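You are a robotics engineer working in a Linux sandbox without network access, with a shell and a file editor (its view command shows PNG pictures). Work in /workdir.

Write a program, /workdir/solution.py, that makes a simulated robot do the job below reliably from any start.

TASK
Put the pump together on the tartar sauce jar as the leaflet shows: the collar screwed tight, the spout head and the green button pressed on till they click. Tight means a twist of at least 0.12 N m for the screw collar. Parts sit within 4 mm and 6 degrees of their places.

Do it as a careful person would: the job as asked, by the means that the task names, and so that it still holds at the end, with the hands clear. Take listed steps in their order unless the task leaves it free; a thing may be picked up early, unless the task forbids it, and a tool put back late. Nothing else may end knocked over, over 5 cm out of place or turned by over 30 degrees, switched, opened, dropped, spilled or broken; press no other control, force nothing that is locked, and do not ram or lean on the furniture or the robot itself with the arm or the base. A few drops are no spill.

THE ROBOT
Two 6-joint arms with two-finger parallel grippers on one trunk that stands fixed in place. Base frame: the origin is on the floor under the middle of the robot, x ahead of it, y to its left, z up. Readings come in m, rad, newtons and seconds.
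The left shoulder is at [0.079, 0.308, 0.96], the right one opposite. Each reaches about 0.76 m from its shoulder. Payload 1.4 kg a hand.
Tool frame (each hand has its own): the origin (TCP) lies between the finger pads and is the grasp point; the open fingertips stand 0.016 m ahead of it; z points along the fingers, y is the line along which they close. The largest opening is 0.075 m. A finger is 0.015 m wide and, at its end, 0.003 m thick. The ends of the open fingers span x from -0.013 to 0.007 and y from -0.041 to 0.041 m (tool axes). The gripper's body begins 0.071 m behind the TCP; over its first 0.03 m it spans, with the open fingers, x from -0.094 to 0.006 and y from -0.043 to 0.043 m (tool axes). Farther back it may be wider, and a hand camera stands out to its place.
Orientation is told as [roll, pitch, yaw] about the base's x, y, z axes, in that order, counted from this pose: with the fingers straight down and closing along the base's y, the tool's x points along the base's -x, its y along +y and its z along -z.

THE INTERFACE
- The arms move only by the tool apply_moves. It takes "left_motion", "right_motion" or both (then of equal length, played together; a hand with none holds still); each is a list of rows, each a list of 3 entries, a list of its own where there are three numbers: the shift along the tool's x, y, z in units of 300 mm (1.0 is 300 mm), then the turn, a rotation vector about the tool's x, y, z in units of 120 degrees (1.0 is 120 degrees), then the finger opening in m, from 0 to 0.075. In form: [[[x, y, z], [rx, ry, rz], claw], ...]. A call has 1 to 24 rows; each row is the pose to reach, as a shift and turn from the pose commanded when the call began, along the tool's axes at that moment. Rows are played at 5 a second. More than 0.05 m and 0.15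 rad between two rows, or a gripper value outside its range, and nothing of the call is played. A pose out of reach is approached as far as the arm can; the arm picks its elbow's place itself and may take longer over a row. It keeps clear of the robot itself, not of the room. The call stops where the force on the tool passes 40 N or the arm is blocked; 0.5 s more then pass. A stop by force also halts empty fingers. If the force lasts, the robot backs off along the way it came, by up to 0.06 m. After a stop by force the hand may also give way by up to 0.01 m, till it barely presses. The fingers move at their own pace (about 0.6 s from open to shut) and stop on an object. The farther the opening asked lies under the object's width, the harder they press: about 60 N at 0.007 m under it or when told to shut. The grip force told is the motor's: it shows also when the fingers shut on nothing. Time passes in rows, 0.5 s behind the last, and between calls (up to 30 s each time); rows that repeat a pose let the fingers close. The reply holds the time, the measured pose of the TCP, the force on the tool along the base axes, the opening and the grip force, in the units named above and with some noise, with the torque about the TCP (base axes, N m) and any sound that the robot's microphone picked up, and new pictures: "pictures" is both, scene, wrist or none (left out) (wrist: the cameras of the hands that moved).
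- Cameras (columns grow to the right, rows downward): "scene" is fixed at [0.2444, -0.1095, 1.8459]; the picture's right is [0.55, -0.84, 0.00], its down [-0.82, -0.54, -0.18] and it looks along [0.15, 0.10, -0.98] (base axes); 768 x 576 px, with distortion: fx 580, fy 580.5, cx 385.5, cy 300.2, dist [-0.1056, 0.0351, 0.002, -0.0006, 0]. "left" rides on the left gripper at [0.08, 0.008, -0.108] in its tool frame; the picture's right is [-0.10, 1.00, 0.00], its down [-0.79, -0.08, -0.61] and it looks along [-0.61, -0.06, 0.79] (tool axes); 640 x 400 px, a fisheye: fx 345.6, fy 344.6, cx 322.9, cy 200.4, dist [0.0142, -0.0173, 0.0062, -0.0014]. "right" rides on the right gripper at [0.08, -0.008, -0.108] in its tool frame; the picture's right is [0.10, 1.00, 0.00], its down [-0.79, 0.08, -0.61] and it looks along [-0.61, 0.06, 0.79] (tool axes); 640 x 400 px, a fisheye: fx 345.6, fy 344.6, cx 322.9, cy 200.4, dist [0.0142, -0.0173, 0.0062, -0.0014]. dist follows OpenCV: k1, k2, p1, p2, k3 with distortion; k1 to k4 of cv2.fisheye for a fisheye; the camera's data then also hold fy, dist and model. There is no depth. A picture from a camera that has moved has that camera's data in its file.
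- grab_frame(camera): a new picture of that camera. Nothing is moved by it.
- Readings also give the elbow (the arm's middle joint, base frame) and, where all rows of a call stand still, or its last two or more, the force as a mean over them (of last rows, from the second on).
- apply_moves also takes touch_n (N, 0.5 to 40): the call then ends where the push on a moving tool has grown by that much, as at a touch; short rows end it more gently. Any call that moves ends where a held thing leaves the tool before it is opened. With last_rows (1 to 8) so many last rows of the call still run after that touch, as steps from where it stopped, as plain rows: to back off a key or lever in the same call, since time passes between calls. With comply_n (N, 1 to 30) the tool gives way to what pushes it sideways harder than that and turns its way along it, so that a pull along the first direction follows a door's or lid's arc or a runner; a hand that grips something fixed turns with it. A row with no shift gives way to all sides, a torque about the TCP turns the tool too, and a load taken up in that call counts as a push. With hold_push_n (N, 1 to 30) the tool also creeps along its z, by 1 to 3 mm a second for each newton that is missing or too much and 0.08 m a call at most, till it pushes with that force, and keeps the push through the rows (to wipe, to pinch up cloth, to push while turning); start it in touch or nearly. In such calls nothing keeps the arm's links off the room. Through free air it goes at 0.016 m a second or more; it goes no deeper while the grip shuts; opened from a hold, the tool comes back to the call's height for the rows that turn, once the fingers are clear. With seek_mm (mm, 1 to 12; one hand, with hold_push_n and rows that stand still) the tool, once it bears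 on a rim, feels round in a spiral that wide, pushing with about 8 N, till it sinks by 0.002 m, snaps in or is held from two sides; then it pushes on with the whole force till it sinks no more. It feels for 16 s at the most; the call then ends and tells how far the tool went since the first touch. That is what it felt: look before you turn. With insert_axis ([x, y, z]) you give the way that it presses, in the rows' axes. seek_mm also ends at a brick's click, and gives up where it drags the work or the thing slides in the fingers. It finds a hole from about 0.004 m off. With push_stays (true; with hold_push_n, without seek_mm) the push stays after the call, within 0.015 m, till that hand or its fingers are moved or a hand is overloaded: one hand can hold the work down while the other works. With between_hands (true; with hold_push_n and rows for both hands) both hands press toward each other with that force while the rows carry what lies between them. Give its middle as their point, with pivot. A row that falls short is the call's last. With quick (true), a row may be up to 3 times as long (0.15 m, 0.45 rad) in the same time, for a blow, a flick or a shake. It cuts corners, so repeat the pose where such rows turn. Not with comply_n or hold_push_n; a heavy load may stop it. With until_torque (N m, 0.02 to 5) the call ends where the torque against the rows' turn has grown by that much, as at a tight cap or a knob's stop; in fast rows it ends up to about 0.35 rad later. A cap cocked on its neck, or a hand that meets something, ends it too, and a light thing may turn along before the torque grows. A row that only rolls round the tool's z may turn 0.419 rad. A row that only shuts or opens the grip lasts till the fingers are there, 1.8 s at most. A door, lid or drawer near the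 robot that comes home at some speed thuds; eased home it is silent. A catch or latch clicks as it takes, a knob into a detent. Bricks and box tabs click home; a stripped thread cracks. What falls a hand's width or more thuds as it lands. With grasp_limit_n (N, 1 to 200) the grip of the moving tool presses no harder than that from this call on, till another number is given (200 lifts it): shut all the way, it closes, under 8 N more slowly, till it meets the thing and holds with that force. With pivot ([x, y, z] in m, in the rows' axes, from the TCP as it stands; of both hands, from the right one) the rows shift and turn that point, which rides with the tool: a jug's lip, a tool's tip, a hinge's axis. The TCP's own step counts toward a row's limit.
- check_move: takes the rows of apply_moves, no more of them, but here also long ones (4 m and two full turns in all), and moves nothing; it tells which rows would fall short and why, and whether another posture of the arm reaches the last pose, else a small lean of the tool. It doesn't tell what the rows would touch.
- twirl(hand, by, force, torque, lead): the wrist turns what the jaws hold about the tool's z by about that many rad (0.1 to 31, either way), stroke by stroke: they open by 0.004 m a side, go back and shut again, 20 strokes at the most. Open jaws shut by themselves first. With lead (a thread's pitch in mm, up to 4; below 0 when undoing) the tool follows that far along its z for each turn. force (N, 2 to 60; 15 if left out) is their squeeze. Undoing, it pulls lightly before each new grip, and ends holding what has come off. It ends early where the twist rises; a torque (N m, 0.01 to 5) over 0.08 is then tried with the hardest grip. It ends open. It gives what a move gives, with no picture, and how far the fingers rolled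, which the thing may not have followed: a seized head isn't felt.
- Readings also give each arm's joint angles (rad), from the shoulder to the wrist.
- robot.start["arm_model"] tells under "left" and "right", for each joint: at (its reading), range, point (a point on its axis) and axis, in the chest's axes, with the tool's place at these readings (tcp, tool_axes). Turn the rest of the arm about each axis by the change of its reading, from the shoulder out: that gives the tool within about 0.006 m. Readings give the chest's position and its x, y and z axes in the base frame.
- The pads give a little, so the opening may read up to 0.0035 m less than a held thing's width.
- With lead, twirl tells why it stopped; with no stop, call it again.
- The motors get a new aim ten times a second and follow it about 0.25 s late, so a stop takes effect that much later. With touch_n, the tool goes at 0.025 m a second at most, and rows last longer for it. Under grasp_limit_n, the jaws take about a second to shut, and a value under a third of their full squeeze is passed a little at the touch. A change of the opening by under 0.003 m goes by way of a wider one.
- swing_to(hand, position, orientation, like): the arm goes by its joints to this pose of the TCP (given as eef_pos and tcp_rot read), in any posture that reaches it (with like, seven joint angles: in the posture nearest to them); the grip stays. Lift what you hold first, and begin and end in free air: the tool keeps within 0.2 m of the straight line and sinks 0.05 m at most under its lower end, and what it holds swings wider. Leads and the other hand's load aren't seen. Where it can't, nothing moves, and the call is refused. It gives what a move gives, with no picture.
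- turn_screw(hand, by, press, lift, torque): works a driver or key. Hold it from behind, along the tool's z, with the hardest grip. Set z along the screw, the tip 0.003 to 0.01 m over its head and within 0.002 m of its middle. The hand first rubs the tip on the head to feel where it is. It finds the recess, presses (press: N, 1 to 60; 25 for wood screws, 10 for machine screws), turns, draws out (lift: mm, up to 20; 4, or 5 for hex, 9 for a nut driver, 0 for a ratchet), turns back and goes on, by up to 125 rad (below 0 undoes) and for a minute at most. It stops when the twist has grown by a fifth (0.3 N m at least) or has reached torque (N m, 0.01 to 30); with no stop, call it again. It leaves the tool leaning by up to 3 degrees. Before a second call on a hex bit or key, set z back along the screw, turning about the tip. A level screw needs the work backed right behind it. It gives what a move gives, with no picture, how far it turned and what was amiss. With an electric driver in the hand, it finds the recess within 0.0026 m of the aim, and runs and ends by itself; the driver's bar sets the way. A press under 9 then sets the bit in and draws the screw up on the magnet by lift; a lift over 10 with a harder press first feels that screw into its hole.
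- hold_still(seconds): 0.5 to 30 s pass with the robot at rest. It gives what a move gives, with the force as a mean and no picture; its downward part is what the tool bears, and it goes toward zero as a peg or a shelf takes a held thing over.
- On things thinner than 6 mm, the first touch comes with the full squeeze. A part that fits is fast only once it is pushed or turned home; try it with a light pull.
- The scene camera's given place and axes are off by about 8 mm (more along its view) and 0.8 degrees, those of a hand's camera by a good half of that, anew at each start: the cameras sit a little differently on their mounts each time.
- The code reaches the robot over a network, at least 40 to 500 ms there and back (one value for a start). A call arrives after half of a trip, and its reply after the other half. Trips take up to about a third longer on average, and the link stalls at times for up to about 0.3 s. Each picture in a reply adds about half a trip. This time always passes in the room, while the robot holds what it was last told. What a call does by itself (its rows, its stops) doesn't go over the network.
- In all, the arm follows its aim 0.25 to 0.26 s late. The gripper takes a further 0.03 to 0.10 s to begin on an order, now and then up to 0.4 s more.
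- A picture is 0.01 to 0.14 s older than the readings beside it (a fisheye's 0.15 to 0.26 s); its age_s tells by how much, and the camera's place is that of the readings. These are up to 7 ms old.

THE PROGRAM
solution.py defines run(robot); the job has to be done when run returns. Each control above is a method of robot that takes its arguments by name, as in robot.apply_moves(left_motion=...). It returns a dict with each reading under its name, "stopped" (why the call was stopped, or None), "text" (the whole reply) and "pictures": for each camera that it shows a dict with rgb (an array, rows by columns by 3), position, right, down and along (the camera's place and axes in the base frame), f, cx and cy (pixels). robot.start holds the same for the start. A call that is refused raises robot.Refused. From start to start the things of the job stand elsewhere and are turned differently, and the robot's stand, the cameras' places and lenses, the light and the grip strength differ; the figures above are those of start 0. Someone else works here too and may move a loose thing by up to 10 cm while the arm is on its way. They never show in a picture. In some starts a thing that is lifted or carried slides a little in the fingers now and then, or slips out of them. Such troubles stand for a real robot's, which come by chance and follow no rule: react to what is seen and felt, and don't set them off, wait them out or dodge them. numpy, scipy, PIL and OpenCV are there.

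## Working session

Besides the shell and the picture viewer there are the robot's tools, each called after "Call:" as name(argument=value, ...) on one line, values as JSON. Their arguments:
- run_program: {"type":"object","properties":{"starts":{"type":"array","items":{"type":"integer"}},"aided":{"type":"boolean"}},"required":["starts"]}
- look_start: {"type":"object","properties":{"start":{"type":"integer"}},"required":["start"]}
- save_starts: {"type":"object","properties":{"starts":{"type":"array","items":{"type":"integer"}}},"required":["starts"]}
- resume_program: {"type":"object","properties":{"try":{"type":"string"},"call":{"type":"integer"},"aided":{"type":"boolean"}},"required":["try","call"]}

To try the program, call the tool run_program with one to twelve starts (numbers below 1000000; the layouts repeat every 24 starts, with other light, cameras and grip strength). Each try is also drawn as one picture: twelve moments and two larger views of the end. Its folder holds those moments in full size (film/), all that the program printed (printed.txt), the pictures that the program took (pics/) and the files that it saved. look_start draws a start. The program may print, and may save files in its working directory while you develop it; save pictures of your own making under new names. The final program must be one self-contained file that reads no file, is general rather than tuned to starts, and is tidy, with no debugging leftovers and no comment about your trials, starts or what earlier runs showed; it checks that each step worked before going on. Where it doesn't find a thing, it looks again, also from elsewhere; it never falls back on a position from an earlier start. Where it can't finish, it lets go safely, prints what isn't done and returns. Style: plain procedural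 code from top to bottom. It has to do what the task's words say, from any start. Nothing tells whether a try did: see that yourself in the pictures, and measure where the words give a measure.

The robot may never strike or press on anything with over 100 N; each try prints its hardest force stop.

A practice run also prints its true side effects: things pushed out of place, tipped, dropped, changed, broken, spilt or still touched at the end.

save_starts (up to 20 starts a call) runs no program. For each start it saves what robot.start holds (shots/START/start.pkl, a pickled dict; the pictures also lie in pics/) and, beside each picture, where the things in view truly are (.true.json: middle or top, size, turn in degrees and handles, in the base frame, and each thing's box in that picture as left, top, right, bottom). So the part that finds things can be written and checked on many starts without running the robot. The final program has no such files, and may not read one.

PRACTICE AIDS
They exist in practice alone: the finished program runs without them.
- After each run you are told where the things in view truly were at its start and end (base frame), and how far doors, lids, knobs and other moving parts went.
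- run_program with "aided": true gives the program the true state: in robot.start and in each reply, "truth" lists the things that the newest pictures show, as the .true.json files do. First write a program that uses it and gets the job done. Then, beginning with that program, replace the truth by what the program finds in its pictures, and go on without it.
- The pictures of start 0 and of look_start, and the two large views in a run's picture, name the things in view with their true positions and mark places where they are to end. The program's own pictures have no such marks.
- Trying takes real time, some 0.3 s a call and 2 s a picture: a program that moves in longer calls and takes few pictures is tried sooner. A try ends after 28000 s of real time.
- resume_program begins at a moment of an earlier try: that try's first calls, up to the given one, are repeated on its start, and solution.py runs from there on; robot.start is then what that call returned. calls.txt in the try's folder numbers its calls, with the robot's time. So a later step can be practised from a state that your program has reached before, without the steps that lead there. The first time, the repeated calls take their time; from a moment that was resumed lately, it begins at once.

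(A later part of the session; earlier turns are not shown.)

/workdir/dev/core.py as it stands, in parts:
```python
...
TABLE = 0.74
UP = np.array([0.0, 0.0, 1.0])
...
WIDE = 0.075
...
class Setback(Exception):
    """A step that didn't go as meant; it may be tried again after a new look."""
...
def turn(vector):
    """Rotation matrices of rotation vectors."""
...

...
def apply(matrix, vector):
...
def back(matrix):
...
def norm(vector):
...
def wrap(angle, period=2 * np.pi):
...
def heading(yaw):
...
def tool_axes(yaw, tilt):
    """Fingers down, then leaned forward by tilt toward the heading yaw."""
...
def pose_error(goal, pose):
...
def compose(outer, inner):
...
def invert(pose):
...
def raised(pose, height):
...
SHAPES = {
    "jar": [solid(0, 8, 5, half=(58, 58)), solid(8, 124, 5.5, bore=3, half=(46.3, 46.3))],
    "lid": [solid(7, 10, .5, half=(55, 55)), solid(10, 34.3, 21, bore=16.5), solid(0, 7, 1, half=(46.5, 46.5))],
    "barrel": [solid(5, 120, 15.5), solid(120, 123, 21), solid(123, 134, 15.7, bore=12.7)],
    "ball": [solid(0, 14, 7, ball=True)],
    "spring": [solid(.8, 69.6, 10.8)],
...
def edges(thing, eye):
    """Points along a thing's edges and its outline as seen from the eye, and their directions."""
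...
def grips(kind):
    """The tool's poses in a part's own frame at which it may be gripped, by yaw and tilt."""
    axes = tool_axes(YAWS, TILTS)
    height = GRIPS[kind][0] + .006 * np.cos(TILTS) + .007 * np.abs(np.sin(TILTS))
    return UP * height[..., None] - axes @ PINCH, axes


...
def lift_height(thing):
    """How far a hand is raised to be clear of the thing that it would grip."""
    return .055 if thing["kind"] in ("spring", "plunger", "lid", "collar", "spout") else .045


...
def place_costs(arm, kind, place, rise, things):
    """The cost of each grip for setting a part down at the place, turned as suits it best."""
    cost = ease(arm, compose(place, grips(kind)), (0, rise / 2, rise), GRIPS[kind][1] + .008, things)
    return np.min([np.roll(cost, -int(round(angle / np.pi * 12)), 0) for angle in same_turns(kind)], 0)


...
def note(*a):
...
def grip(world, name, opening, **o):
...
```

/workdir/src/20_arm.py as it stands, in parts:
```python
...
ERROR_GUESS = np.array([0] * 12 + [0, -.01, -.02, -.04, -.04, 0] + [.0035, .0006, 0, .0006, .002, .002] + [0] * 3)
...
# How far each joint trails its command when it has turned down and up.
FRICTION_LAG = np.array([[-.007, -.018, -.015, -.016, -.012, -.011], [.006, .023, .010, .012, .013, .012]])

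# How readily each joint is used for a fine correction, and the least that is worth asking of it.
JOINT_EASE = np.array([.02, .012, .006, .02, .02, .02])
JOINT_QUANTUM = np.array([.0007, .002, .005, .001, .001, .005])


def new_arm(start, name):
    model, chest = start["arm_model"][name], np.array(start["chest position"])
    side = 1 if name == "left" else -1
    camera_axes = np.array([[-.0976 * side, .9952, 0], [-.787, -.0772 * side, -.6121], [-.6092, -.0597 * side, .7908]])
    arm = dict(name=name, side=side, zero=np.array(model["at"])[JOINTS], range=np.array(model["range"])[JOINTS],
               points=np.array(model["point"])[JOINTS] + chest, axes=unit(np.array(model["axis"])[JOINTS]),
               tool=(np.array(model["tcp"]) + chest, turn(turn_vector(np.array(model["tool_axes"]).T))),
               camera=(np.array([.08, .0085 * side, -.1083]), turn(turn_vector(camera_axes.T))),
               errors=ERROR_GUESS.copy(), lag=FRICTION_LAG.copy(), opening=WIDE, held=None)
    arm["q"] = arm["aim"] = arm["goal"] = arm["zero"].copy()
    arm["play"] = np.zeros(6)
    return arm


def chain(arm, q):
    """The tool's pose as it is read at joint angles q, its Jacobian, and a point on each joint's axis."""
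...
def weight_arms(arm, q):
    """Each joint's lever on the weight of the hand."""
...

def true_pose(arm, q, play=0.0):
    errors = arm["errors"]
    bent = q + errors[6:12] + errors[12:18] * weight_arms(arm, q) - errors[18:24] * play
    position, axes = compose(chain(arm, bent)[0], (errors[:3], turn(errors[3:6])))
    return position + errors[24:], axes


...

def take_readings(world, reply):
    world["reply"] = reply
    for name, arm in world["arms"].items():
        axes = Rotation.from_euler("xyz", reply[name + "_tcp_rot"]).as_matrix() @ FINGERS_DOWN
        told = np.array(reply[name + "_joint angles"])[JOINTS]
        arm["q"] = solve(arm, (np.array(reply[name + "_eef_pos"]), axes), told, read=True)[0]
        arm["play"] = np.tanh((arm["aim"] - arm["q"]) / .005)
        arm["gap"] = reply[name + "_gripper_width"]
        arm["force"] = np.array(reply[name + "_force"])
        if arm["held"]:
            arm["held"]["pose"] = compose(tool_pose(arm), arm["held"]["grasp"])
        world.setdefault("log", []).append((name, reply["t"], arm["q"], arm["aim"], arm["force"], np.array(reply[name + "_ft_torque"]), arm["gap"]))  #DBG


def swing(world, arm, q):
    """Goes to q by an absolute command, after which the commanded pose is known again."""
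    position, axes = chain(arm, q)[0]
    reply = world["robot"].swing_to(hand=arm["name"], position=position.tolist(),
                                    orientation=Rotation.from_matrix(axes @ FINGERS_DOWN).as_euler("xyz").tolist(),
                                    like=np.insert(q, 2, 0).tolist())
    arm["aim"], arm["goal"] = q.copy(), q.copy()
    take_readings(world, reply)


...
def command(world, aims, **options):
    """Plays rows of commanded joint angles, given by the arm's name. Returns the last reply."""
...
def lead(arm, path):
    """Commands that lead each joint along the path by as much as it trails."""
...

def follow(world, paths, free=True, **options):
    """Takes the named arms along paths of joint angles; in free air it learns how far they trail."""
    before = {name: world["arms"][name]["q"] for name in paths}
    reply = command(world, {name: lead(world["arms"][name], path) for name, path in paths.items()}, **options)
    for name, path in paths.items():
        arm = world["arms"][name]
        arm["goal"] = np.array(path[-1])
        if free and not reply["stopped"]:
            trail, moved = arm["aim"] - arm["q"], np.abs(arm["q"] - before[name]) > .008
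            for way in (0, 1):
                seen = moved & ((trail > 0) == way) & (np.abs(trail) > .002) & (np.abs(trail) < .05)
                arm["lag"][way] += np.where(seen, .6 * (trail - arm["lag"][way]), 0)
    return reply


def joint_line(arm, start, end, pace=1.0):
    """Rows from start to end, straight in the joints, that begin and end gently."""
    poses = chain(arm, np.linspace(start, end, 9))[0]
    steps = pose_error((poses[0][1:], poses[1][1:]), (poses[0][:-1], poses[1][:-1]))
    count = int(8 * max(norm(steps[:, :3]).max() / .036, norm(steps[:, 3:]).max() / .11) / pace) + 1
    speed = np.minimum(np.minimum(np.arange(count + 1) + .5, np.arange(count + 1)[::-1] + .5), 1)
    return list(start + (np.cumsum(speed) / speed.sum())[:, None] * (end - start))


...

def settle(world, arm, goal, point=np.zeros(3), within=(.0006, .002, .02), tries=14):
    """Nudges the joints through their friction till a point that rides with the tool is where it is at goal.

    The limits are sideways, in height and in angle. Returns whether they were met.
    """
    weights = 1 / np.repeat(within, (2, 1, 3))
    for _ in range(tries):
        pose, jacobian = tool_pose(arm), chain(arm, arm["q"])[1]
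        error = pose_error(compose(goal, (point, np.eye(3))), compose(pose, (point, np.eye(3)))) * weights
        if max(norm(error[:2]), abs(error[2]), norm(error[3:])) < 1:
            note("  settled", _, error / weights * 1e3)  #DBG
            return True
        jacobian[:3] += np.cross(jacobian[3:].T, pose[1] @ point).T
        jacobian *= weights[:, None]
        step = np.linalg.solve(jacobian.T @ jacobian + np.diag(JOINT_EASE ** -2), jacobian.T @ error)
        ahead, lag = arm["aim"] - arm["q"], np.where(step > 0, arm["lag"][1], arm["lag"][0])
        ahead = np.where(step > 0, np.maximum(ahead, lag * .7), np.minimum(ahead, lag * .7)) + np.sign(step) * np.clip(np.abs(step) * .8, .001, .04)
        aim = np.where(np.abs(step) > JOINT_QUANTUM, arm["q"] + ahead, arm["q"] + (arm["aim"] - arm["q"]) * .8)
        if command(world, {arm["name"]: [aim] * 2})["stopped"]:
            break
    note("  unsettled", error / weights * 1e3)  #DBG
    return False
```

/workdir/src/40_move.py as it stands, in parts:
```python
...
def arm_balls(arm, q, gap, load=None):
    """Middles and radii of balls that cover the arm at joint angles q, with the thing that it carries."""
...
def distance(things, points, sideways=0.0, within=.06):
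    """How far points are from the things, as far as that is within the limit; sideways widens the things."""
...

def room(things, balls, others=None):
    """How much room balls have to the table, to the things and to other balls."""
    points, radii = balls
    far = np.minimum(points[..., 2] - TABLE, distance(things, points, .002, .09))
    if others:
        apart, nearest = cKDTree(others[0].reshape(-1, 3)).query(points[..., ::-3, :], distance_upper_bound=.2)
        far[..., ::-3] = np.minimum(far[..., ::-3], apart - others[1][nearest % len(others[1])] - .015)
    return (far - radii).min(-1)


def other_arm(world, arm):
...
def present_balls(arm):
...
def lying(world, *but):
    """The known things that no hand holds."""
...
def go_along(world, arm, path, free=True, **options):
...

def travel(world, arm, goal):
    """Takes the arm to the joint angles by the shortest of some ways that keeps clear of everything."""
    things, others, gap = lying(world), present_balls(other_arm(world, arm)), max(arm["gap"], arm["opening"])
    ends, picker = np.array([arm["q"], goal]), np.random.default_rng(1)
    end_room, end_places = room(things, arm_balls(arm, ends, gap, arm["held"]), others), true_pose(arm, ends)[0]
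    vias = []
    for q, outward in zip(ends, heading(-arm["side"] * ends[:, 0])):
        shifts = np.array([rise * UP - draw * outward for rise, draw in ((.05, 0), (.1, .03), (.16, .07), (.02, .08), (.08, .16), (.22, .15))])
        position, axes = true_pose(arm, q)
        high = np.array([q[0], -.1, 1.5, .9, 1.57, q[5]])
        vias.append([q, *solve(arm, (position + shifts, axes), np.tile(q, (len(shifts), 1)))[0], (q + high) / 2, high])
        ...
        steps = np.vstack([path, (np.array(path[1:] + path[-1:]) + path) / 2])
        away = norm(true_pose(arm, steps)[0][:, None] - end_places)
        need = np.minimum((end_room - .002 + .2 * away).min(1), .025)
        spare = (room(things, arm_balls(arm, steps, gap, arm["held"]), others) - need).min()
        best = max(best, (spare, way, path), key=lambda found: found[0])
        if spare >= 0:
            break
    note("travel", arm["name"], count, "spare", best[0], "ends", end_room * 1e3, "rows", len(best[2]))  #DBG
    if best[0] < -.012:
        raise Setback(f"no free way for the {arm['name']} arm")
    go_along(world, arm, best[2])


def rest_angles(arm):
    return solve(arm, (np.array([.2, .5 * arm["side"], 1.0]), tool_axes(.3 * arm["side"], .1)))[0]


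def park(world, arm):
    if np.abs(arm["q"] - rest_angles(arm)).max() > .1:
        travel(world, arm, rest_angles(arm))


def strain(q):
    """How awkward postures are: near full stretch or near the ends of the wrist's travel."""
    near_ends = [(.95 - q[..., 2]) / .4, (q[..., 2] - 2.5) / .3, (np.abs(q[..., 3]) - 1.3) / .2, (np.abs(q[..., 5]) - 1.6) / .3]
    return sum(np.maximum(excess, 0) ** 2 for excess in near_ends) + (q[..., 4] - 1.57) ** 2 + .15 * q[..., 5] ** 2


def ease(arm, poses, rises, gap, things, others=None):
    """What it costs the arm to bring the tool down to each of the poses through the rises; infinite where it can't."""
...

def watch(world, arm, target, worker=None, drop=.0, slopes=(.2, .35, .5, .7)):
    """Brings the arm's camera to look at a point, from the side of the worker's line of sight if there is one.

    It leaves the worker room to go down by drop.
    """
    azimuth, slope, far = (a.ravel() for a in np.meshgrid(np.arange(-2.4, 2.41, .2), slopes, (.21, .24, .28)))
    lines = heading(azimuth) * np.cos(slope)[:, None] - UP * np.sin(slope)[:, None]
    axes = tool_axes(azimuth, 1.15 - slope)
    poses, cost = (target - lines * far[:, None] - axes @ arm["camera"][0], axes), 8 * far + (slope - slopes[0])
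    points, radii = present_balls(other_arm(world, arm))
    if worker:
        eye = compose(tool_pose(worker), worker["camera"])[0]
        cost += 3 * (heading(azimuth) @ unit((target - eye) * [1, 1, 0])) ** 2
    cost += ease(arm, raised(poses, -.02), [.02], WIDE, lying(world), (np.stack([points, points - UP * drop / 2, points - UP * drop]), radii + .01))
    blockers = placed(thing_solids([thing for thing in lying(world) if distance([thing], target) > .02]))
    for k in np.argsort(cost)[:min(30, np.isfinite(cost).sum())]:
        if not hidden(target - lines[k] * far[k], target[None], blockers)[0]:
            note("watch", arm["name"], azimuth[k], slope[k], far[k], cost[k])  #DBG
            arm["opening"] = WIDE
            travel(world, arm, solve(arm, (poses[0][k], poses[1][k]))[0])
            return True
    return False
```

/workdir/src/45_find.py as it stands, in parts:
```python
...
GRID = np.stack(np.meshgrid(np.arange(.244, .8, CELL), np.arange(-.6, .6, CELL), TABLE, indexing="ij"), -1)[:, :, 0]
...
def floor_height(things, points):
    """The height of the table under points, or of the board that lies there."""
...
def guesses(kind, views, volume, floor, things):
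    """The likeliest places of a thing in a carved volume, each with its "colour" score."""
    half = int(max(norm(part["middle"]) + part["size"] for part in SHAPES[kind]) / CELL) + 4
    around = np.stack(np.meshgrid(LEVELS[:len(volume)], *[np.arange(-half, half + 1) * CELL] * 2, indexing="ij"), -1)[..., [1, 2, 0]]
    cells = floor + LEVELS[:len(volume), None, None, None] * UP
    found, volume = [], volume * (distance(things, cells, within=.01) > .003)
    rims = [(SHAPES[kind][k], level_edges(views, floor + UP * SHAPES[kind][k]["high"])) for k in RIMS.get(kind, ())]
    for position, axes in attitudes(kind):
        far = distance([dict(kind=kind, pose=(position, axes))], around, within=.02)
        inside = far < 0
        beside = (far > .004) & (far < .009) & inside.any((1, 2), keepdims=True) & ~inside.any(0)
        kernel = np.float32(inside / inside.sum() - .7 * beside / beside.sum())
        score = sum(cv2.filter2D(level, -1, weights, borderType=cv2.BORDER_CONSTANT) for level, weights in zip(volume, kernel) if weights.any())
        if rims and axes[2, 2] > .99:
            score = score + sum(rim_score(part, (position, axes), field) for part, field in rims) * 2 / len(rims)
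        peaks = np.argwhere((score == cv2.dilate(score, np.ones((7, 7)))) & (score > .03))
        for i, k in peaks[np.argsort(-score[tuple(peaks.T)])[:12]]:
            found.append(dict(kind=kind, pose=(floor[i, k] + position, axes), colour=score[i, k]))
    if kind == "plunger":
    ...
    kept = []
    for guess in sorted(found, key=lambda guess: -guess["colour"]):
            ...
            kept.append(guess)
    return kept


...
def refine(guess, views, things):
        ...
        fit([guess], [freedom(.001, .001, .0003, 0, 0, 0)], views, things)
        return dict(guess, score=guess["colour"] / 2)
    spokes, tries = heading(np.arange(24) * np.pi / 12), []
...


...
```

```bash
cd /workdir; python3 - <<'E'
p='src/20_arm.py';s=open(p).read()
s=s.replace('''# How readily each joint is used for a fine correction, and the least that is worth asking of it.
JOINT_EASE = np.array([.02, .012, .006, .02, .02, .02])
JOINT_QUANTUM = np.array([.0007, .002, .005, .001, .001, .005])
''','''# The least step that friction lets each joint make, how far off it may come to rest, and its stiffness in N m a rad.
JOINT_JUMP = np.array([.002, .007, .015, .007, .003, .006])
JOINT_SCATTER = np.array([.003, .003, .005, .0035, .0015, .004])
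JOINT_STIFFNESS = np.array([80, 80, 80, 13, 10, 10])
JOINT_CHOICES = (np.arange(64)[:, None] >> np.arange(6)) & 1
SAME = np.zeros(3), np.eye(3)
''').replace('''FRICTION_LAG = np.array([[-.007, -.018, -.015, -.016, -.012, -.011], [.006, .023, .010, .012, .013, .012]])

''','''FRICTION_LAG = np.array([[-.006, -.018, -.015, -.016, -.011, -.011], [.006, .023, .012, .013, .011, .011]])
''')
s=s.replace("errors=ERROR_GUESS.copy(), lag=","errors=ERROR_GUESS.copy(), fix=SAME, lag=")
a=s.index('def true_pose');b=s.index('def take_readings')
s=s[:a]+'''def bend(arm, q, play=0.0):
    """How far the joints truly are from their readings."""
    errors = arm["errors"]
    return errors[6:12] + errors[12:18] * weight_arms(arm, q) - errors[18:24] * play


def tool_seat(arm):
    """The true tool in the axes of the one that is read, with the fix that the last look found for this posture."""
    return compose((arm["errors"][:3], turn(arm["errors"][3:6])), arm["fix"])


def true_pose(arm, q, play=0.0):
    position, axes = compose(chain(arm, q + bend(arm, q, play))[0], tool_seat(arm))
    return position + arm["errors"][24:], axes


def tool_pose(arm):
    return true_pose(arm, arm["q"], arm["play"])


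def angles_for(arm, goal, q, margin=0.0):
    """Joint angles near q at which the tool is read to be at goal, and whether it gets there."""
    shape, weights = q.shape, np.array([1, 1, 1, .2, .2, .2])
    position, axes, q = goal[0].reshape(-1, 3), goal[1].reshape(-1, 3, 3), q.reshape(-1, 6).copy()
    busy, miss = np.arange(len(q)), np.full(len(q), np.inf)
    for _ in range(25):
        pose, jacobian, _ = chain(arm, q[busy])
        error, jacobian = pose_error((position[busy], axes[busy]), pose) * weights, jacobian * weights[:, None]
        step = np.linalg.solve(back(jacobian) @ jacobian + 5e-5 * np.eye(6), apply(back(jacobian), error)[..., None])[..., 0]
        step *= .35 / np.maximum(np.abs(step).max(-1, keepdims=True), .35)
        q[busy] = np.clip(q[busy] + step, arm["range"][:, 0] + margin, arm["range"][:, 1] - margin)
        gaining = norm(error) < .97 * miss[busy]
        miss[busy] = norm(error)
        busy = busy[gaining & (miss[busy] > 2e-5)]
        if not len(busy):
            break
    return q.reshape(shape), (miss < 5e-4).reshape(shape[:-1])


def solve(arm, goal, q=None):
    """Joint angles that bring the tool truly to goal, and whether they do."""
    if q is None:
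        away = goal[0] - arm["points"][0]
        q = np.zeros(away.shape[:-1] + (6,)) + [0, .4, 1.7, .6, 1.57, 0]
        q[..., 0] = -arm["side"] * np.arctan2(away[..., 1], away[..., 0])
        q[..., 5] = np.clip(wrap(q[..., 0] + arm["side"] * np.arctan2(-goal[1][..., 0, 1], goal[1][..., 1, 1])), -1.9, 1.9)
    bent, reached = angles_for(arm, compose((goal[0] - arm["errors"][24:], goal[1]), invert(tool_seat(arm))), q, .09)
    q = np.clip(bent - bend(arm, bent - arm["errors"][6:12]), arm["range"][:, 0] + .04, arm["range"][:, 1] - .04)
    return q, reached & (q[..., 2] > .3)


'''+s[b:]
s=s.replace('''solve(arm, (np.array(reply[name + "_eef_pos"]), axes), told, read=True)[0]''','''angles_for(arm, (np.array(reply[name + "_eef_pos"]), axes), told)[0]''')
s=s.replace('''arm["aim"], arm["goal"] = q.copy(), q.copy()''','''arm["aim"] = q''').replace('''arm["q"] = arm["aim"] = arm["goal"] = arm''','''arm["q"] = arm["aim"] = arm''')
s=s.replace('''    world["reply"] = reply
''','''    world["reply"] = reply
    heard(reply)  #DBG
''')
a=s.index('def follow');b=s.index('def joint_line')
s=s[:a]+'''def follow(world, paths, free=True, **options):
    """Takes the named arms along paths of joint angles; in free air it learns how far they trail."""
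    before = {name: world["arms"][name]["aim"] for name in paths}
    reply = command(world, {name: lead(world["arms"][name], path) for name, path in paths.items()}, **options)
    for name in paths if free and not reply["stopped"] else []:
        arm = world["arms"][name]
        trail = arm["aim"] - arm["q"]
        for lag, usual in zip(arm["lag"], FRICTION_LAG):
            seen = (np.abs(arm["aim"] - before[name]) > .001) & (trail * usual > 0)
            lag += seen * .5 * (np.clip(trail / usual, .3, 2.2) * usual - lag)
    return reply


'''+s[b:]
a=s.index('def settle')
s=s[:a]+'''def point_jacobian(arm, point):
    """How a point that rides with the tool, given in the base frame, follows the joints."""
    jacobian = chain(arm, arm["q"])[1]
    jacobian[:3] += np.cross(jacobian[3:].T, point - tool_pose(arm)[0]).T
    return jacobian


def misfit(error, within):
    """An error of pose as a share of its limits: sideways, in height, in lean and in yaw."""
    return max(np.array([norm(error[:2]), abs(error[2]), norm(error[3:5]), abs(error[5])]) / within)


def settle(world, arm, goal, point, within, tries=8):
    """Nudges the joints till a point that rides with the tool is where it is at goal, within the limits of misfit.

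    A joint can't make less than its jump, so each nudge uses only the joints that promise the best result.
    """
    weights, marker = 1 / np.repeat(within, (2, 1, 2, 1)), (point, np.eye(3))
    for count in range(tries):
        now = compose(tool_pose(arm), marker)
        error, jacobian = pose_error(compose(goal, marker), now), point_jacobian(arm, now[0]) * weights[:, None]
        choices = jacobian * JOINT_CHOICES[:, None]
        steps = np.linalg.solve(back(choices) @ choices + 100 * np.eye(6), (error * weights @ choices)[..., None])[..., 0]
        steps = np.sign(steps) * np.clip(np.abs(steps), JOINT_JUMP, .1) * JOINT_CHOICES
        costs = norm(error * weights - steps @ jacobian.T) ** 2 + JOINT_CHOICES @ (JOINT_SCATTER * norm(jacobian.T)) ** 2 + 100 * norm(steps) ** 2
        if misfit(error, within) < 1 or costs.argmin() == 0:
            break
        before = arm["q"]  #DBG
        if follow(world, {arm["name"]: [arm["q"] + steps[costs.argmin()]] * 2})["stopped"]:
            raise Setback(f"the {arm['name']} hand met something")
        note("    nudge", error * 1e3, "ask", steps[costs.argmin()] * 1e3, "got", (arm["q"] - before) * 1e3)  #DBG
    note("  settled", count, pose_error(compose(goal, marker), compose(tool_pose(arm), marker)) * 1e3)  #DBG


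'''
open(p,'w').write(s)

p='src/45_find.py';s=open(p).read()
s=s.replace('score=guess["colour"] / 2)','score=guess["colour"] * .7)')
s=s.replace('''        if rims and axes[2, 2] > .99:
''','''        if axes[2, 2] < .99:
            score = score * (.6 if kind == "ring" else .9)
        elif rims:
''')
open(p,'w').write(s)

p='src/40_move.py';s=open(p).read()
a=s.index('def travel');b=s.index('    things, others, gap = lying')
s=s[:a]+'''def dip(world, arm, drop):
    """Lowers the hand by the shoulder alone, so that friction keeps the other joints where they are."""
    step = np.eye(6)[1] * -drop / chain(arm, arm["q"])[1][2, 1]
    return go_along(world, arm, list(np.linspace(arm["q"], arm["q"] + step, int(abs(drop) / .004) + 2)[1:]), free=False)


def find_way(world, arm, goal):
    """The shortest of some ways to the joint angles that keeps clear of everything, and the room that it has to spare."""
'''+s[b:]
a=s.index('    if best[0] < -.012');b=s.index('def rest_angles')
s=s[:a]+'''    return best[2], best[0]


def travel(world, arm, goal, then=None):
    """Takes the arm to the joint angles. Where it is to go on to those of then, the other arm makes way if need be."""
    other = other_arm(world, arm)
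    if then is not None and (room([], arm_balls(arm, np.array([goal, then]), WIDE, arm["held"]), present_balls(other), -np.inf) < .025).any():
        park(world, other)
    path, spare = find_way(world, arm, goal)
    if spare < 0 and then is not None and not parked(other):
        park(world, other)
        path, spare = find_way(world, arm, goal)
    if spare < -.012:
        raise Setback(f"no free way for the {arm['name']} arm")
    arm["fix"] = SAME
    go_along(world, arm, path)


'''+s[b:]
s=s.replace('''def park(world, arm):
    if np.abs(arm["q"] - rest_angles(arm)).max() > .1:''','''def parked(arm):
    return np.abs(arm["q"] - rest_angles(arm)).max() < .1


def park(world, arm):
    if not parked(arm):''')
s=s.replace("def room(things, balls, others=None):","def room(things, balls, others=None, table=TABLE):").replace("points[..., 2] - TABLE, distance","points[..., 2] - table, distance")
s=s.replace('''for excess in near_ends) + (q[..., 4] - 1.57) ** 2 + .15 * q[..., 5] ** 2''','''for excess in near_ends) + (q[..., 4] - 1.57) ** 2 + .5 * (np.abs(q[..., 5]) - .9) ** 2''')
s=s.replace('''(np.abs(q[..., 5]) - 1.6) / .3]''','''(np.abs(q[..., 5]) - 1.6) / .3,
                 (np.abs(q[..., 0]) - .8) / .3]''')
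s=s.replace('''def watch(world, arm''','''def adopt(world, views):
    """Takes the cameras' places in fitted views for where the hands truly are."""
    for view in views:
        arm = world["arms"][view["name"]]
        arm["fix"] = compose(arm["fix"], compose(invert(tool_pose(arm)), compose(view["pose"], invert(arm["camera"]))))


def watch(world, arm''')
s=s.replace('''def watch(world, arm, target, worker=None, drop=.0, slopes=(.2, .35, .5, .7)):''','''def watch(world, arm, target, worker=None, drop=.0, slopes=(.2, .35, .5, .7), distances=(.21, .24, .28)):''').replace("slopes, (.21, .24, .28)))","slopes, distances))")
s=s.replace('''    points, radii = present_balls(other_arm(world, arm))
    if worker:''','''    points, radii = present_balls(other_arm(world, arm))
    cost -= .4 * (norm(poses[0] - tool_pose(arm)[0]) < .02)
    if worker:''')
s=s.replace('''            travel(world, arm, solve(arm, (poses[0][k], poses[1][k]))[0])
''','''            if norm(poses[0][k] - tool_pose(arm)[0]) > .02 or arm["gap"] < WIDE - .005:
                travel(world, arm, solve(arm, (poses[0][k], poses[1][k]))[0])
''')
open(p,'w').write(s)
E
cat > src/50_plan.py <<'E'
# ---------------------------------------------------------------- planning grips

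PINCH = np.array([-.001, 0, .010])
YAWS, TILTS = np.meshgrid(np.arange(24) * np.pi / 12, np.radians([-60, -45, -30, -15, 0, 8, 16, 23, 30, 36, 42, 55, 70]), indexing="ij")
# For each part: how high up it the fingertips reach, its width there, and the turn after which it looks the same.
GRIPS = {"lid": (.014, .042, np.pi / 2), "barrel": (.1245, .042, 0), "ball": (.001, .014, 0), "spring": (.050, .022, 0), "plunger": (.080, .0114, 0),
         "collar": (.008, .053, 0), "ring": (.0012, .026, 0), "spout": (.011, .0296, 2 * np.pi), "button": (.0015, .0374, 0)}
AWKWARD = 6.0


def grips(kind):
    """The tool's poses in a part's own frame at which it may be gripped, by yaw and tilt."""
    axes = tool_axes(YAWS, TILTS)
    height = GRIPS[kind][0] + .006 * np.cos(TILTS) + .007 * np.abs(np.sin(TILTS))
    return UP * height[..., None] - axes @ PINCH, axes


def grip_costs(kind):
    """What speaks against each grip on the part itself; the spout's tube has to lie between the fingers."""
    crosswise = np.abs(np.sin(YAWS)) * (kind == "spout")
    return 2 * (TILTS - .15) ** 2 + np.where(crosswise < np.where(np.cos(YAWS) > 0, .55, .3), 2 * crosswise, np.inf)


def same_turns(kind):
    """The turns about its axis that leave a part looking the same, in steps of the grips' yaw."""
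    return np.arange(0, 24, round(GRIPS[kind][2] * 12 / np.pi) or 1)


def lift_height(thing):
    """How far a hand is raised to be clear of the thing that it would grip."""
    return .055 if thing["kind"] in ("spring", "plunger", "lid", "collar", "spout") else .045


def pick_costs(arm, thing, things):
    kind, poses = thing["kind"], compose(thing["pose"], grips(thing["kind"]))
    cost = grip_costs(kind) + 40 * poses[1][..., 2, 1] ** 2
    if norm(thing["pose"][0][:2] - arm["points"][0][:2]) > .76:
        return cost + np.inf
    usable = cost < AWKWARD
    cost[usable] += ease(arm, (poses[0][usable], poses[1][usable]), (0, .015, lift_height(thing)), min(GRIPS[kind][1] + .014, WIDE), things + [thing])
    return np.where(usable, cost, np.inf)


def place_costs(arm, kind, place, rise, things):
    """The cost of each grip for setting a part down at the place, turned as suits it best."""
    cost = ease(arm, compose(place, grips(kind)), (0, rise / 2, rise), GRIPS[kind][1] + .008, things)
    return np.min([np.roll(cost, -steps, 0) for steps in same_turns(kind)], 0)


def best_grip(world, kind, costs):
    """The least of the costs, which are given for each arm, with its arm and grip."""
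    index, yaw, tilt = np.unravel_index(np.argmin(costs), np.shape(costs))
    note("grip", kind, np.min(costs, (1, 2)), np.degrees([YAWS[yaw, tilt], TILTS[yaw, tilt]]))  #DBG
    return np.min(costs), list(world["arms"].values())[index], tuple(part[yaw, tilt] for part in grips(kind))


def plan_place(world, arm, place, rise):
    """The place, turned as suits the arm best for setting down what it holds."""
    thing = arm["held"]
    axes = place[1] @ turn(np.multiply.outer(same_turns(thing["kind"]) * np.pi / 12, UP))
    poses = compose((np.broadcast_to(place[0], axes.shape[:-1]), axes), invert(thing["grasp"]))
    for lift in (.002, .006, .012):
        cost = ease(arm, raised(poses, lift), (0, rise / 2 - lift, rise - lift), arm["gap"] + .008, lying(world))
        if np.isfinite(cost.min()):
            return place[0], axes[cost.argmin()]
    raise Setback(f"the {thing['kind']} can't be brought to its place as it is held")


def free_spots(world, thing, things, count=8):
    """Places on the table or a board where a thing could stand with room for the fingers, the handiest first."""
    foot = norm(edges(dict(thing, pose=SAME), UP)[0][:, :2]).max()
    spots = GRID[::3, ::3].reshape(-1, 3)
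    floors = floor_height(things, spots[:, None] + heading(np.arange(12) * np.pi / 6) * (foot + .008))
    spots = spots * [1, 1, 0] + UP * floors[:, :1]
    near = np.min([distance([other], np.c_[spots[:, :2], np.full(len(spots), TABLE + height)], within=.2) - foot - margin for other in things
                   for height, margin in ((.0135, .02), (.06, .05)) if "board" not in other["kind"]], 0)
    fixtures = distance(things, spots * [1, 1, 0] + UP * (TABLE + .0175), within=.02), distance([dict(other, pose=raised(other["pose"], 0)) for other in things], spots + UP * .05)
    for board in [other for other in things if "board" in other["kind"]]:
        for part in SHAPES[board["kind"]][1:]:
            near = np.minimum(near, norm((spots - compose(board["pose"], part["pose"])[0])[:, :2]) - part["radius"] - foot - .02)
    reach = np.min([norm(spots[:, :2] - arm["points"][0][:2]) for arm in world["arms"].values()], 0)
    cost = norm(spots - thing["pose"][0]) + 3 * np.maximum(np.abs(reach - .36) - .05, 0) - 3 * np.minimum(near, .025)
    cost[(near < 0) | (np.ptp(floors, axis=1) > 0) | (spots[:, 0] - foot < .285)] = np.inf
    chosen = []
    while len(chosen) < count and np.isfinite(cost.min()):
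        chosen.append(spots[cost.argmin()])
        cost[norm(spots - chosen[-1]) < .07] = np.inf
    return chosen


def plan_shift(world, thing, picks, things, onward=(0, 0)):
    """The cost, arm, grip and place for standing a thing elsewhere, from where it is easy to take on at the onward costs."""
    kind, arms, best = thing["kind"], list(world["arms"].values()), (np.inf, None, None, None)
    for count, position in enumerate(free_spots(world, thing, things)):
        there = [ease(arm, compose((position, np.eye(3)), grips(kind)), (0, .02, .045), min(GRIPS[kind][1] + .014, WIDE), things) for arm in arms]
        for steps in range(24):
            turned = np.roll(there, -steps, 1)
            cost = np.min(turned + picks) + min(np.min(own + grip_costs(kind) + later) for own, later in zip(turned, onward)) + .3 * count
            place = position, turn(UP * steps * np.pi / 12)
            if cost < best[0] and (kind != "spout" or distance(things, edges(dict(thing, pose=raised(place, .004)), UP * 9)[0]).min() > .002):
                best = cost, turned + picks, place
        if best[0] < 3 + .5 * count:
            break
    return (best[0], *best_grip(world, kind, best[1])[1:], best[2]) if np.isfinite(best[0]) else best


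E
python3 - <<'E'
p='/workdir/src/50_plan.py';s=open(p).read()
a=s.index("    fixtures = distance(");b=s.index("    for board in [other")
s=s[:a]+s[b:]
open(p,'w').write(s)
E
```

```text
(no output)
```

```bash
cd /workdir; ls -la src dev | head -80; wc -l src/*.py; cat dev/build.sh
```

```text
dev:
total 244
drwxr-xr-x 2 agent agent  4096 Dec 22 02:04 .
drwxr-xr-x 9 agent agent  4096 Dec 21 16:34 ..
-rwxr-xr-x 1 agent agent   221 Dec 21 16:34 build.sh
-rw-r--r-- 1 agent agent  1286 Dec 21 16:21 cam.py
-rw-r--r-- 1 agent agent  1789 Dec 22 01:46 col.py
-rw-r--r-- 1 agent agent 86438 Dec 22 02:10 core.py
-rw-r--r-- 1 agent agent  1971 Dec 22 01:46 data.py
-rw-r--r-- 1 agent agent  5847 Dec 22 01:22 dbg.py
-rw-r--r-- 1 agent agent  2573 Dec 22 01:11 dims.py
-rw-r--r-- 1 agent agent  1944 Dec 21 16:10 explore1.py
-rw-r--r-- 1 agent agent  1121 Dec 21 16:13 explore2.py
-rw-r--r-- 1 agent agent  1725 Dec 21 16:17 explore3.py
-rw-r--r-- 1 agent agent  1153 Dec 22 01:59 f1.py
-rw-r--r-- 1 agent agent  1381 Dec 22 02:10 f2.py
-rw-r--r-- 1 agent agent   266 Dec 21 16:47 fine.py
-rw-r--r-- 1 agent agent  1711 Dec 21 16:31 fingers.py
-rw-r--r-- 1 agent agent  3486 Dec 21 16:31 fingers2.py
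-rw-r--r-- 1 agent agent  1339 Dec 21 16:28 fitcal.py
-rw-r--r-- 1 agent agent  1711 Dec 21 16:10 kin.py
-rw-r--r-- 1 agent agent  2039 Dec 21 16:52 lay.py
-rw-r--r-- 1 agent agent   178 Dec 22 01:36 ld.py
-rw-r--r-- 1 agent agent   931 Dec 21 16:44 leaf.py
-rw-r--r-- 1 agent agent  1749 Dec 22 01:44 mkworld.py
-rw-r--r-- 1 agent agent   922 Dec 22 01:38 nud.py
-rw-r--r-- 1 agent agent   558 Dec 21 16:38 ov.py
-rw-r--r-- 1 agent agent  4690 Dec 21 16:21 sfm.py
-rw-r--r-- 1 agent agent   832 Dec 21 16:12 sheet.py
-rw-r--r-- 1 agent agent   584 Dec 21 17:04 shots.py
-rw-r--r-- 1 agent agent   899 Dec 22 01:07 t1.py
-rw-r--r-- 1 agent agent  1021 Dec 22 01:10 t2.py
-rw-r--r-- 1 agent agent  1471 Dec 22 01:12 t3.py
-rw-r--r-- 1 agent agent  2052 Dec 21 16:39 t_e1.py
-rw-r--r-- 1 agent agent  1807 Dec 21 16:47 t_e2.py
-rw-r--r-- 1 agent agent  1722 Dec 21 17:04 t_e3.py
-rw-r--r-- 1 agent agent  1192 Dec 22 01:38 t_j.py
-rw-r--r-- 1 agent agent  1852 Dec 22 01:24 t_m1.py
-rw-r--r-- 1 agent agent   611 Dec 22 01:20 t_plan.py
-rw-r--r-- 1 agent agent  1007 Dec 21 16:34 t_survey.py

src:
total 104
drwxr-xr-x 2 agent agent  4096 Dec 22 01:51 .
drwxr-xr-x 9 agent agent  4096 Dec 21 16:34 ..
-rw-r--r-- 1 agent agent  2683 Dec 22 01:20 10_base.py
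-rw-r--r-- 1 agent agent 12382 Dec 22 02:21 20_arm.py
-rw-r--r-- 1 agent agent  7357 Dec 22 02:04 25_shapes.py
-rw-r--r-- 1 agent agent 15985 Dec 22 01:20 30_cam.py
-rw-r--r-- 1 agent agent  7261 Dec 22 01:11 35_fit.py
-rw-r--r-- 1 agent agent 11820 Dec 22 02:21 40_move.py
-rw-r--r-- 1 agent agent 15224 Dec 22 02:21 45_find.py
-rw-r--r-- 1 agent agent  6084 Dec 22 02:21 50_plan.py
-rw-r--r-- 1 agent agent  7594 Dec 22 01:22 60_act.py
   98 src/10_base.py
  237 src/20_arm.py
  127 src/25_shapes.py
  285 src/30_cam.py
  109 src/35_fit.py
  221 src/40_move.py
  242 src/45_find.py
  105 src/50_plan.py
  137 src/60_act.py
 1561 total
#!/bin/bash
# usage: build.sh [test file]   (dev build: core + debug helpers + optional test main)
cd /workdir; cat src/*.py dev/dbg.py > dev/core.py; cat dev/core.py "$@" > solution.py; python3 -m py_compile solution.py
```

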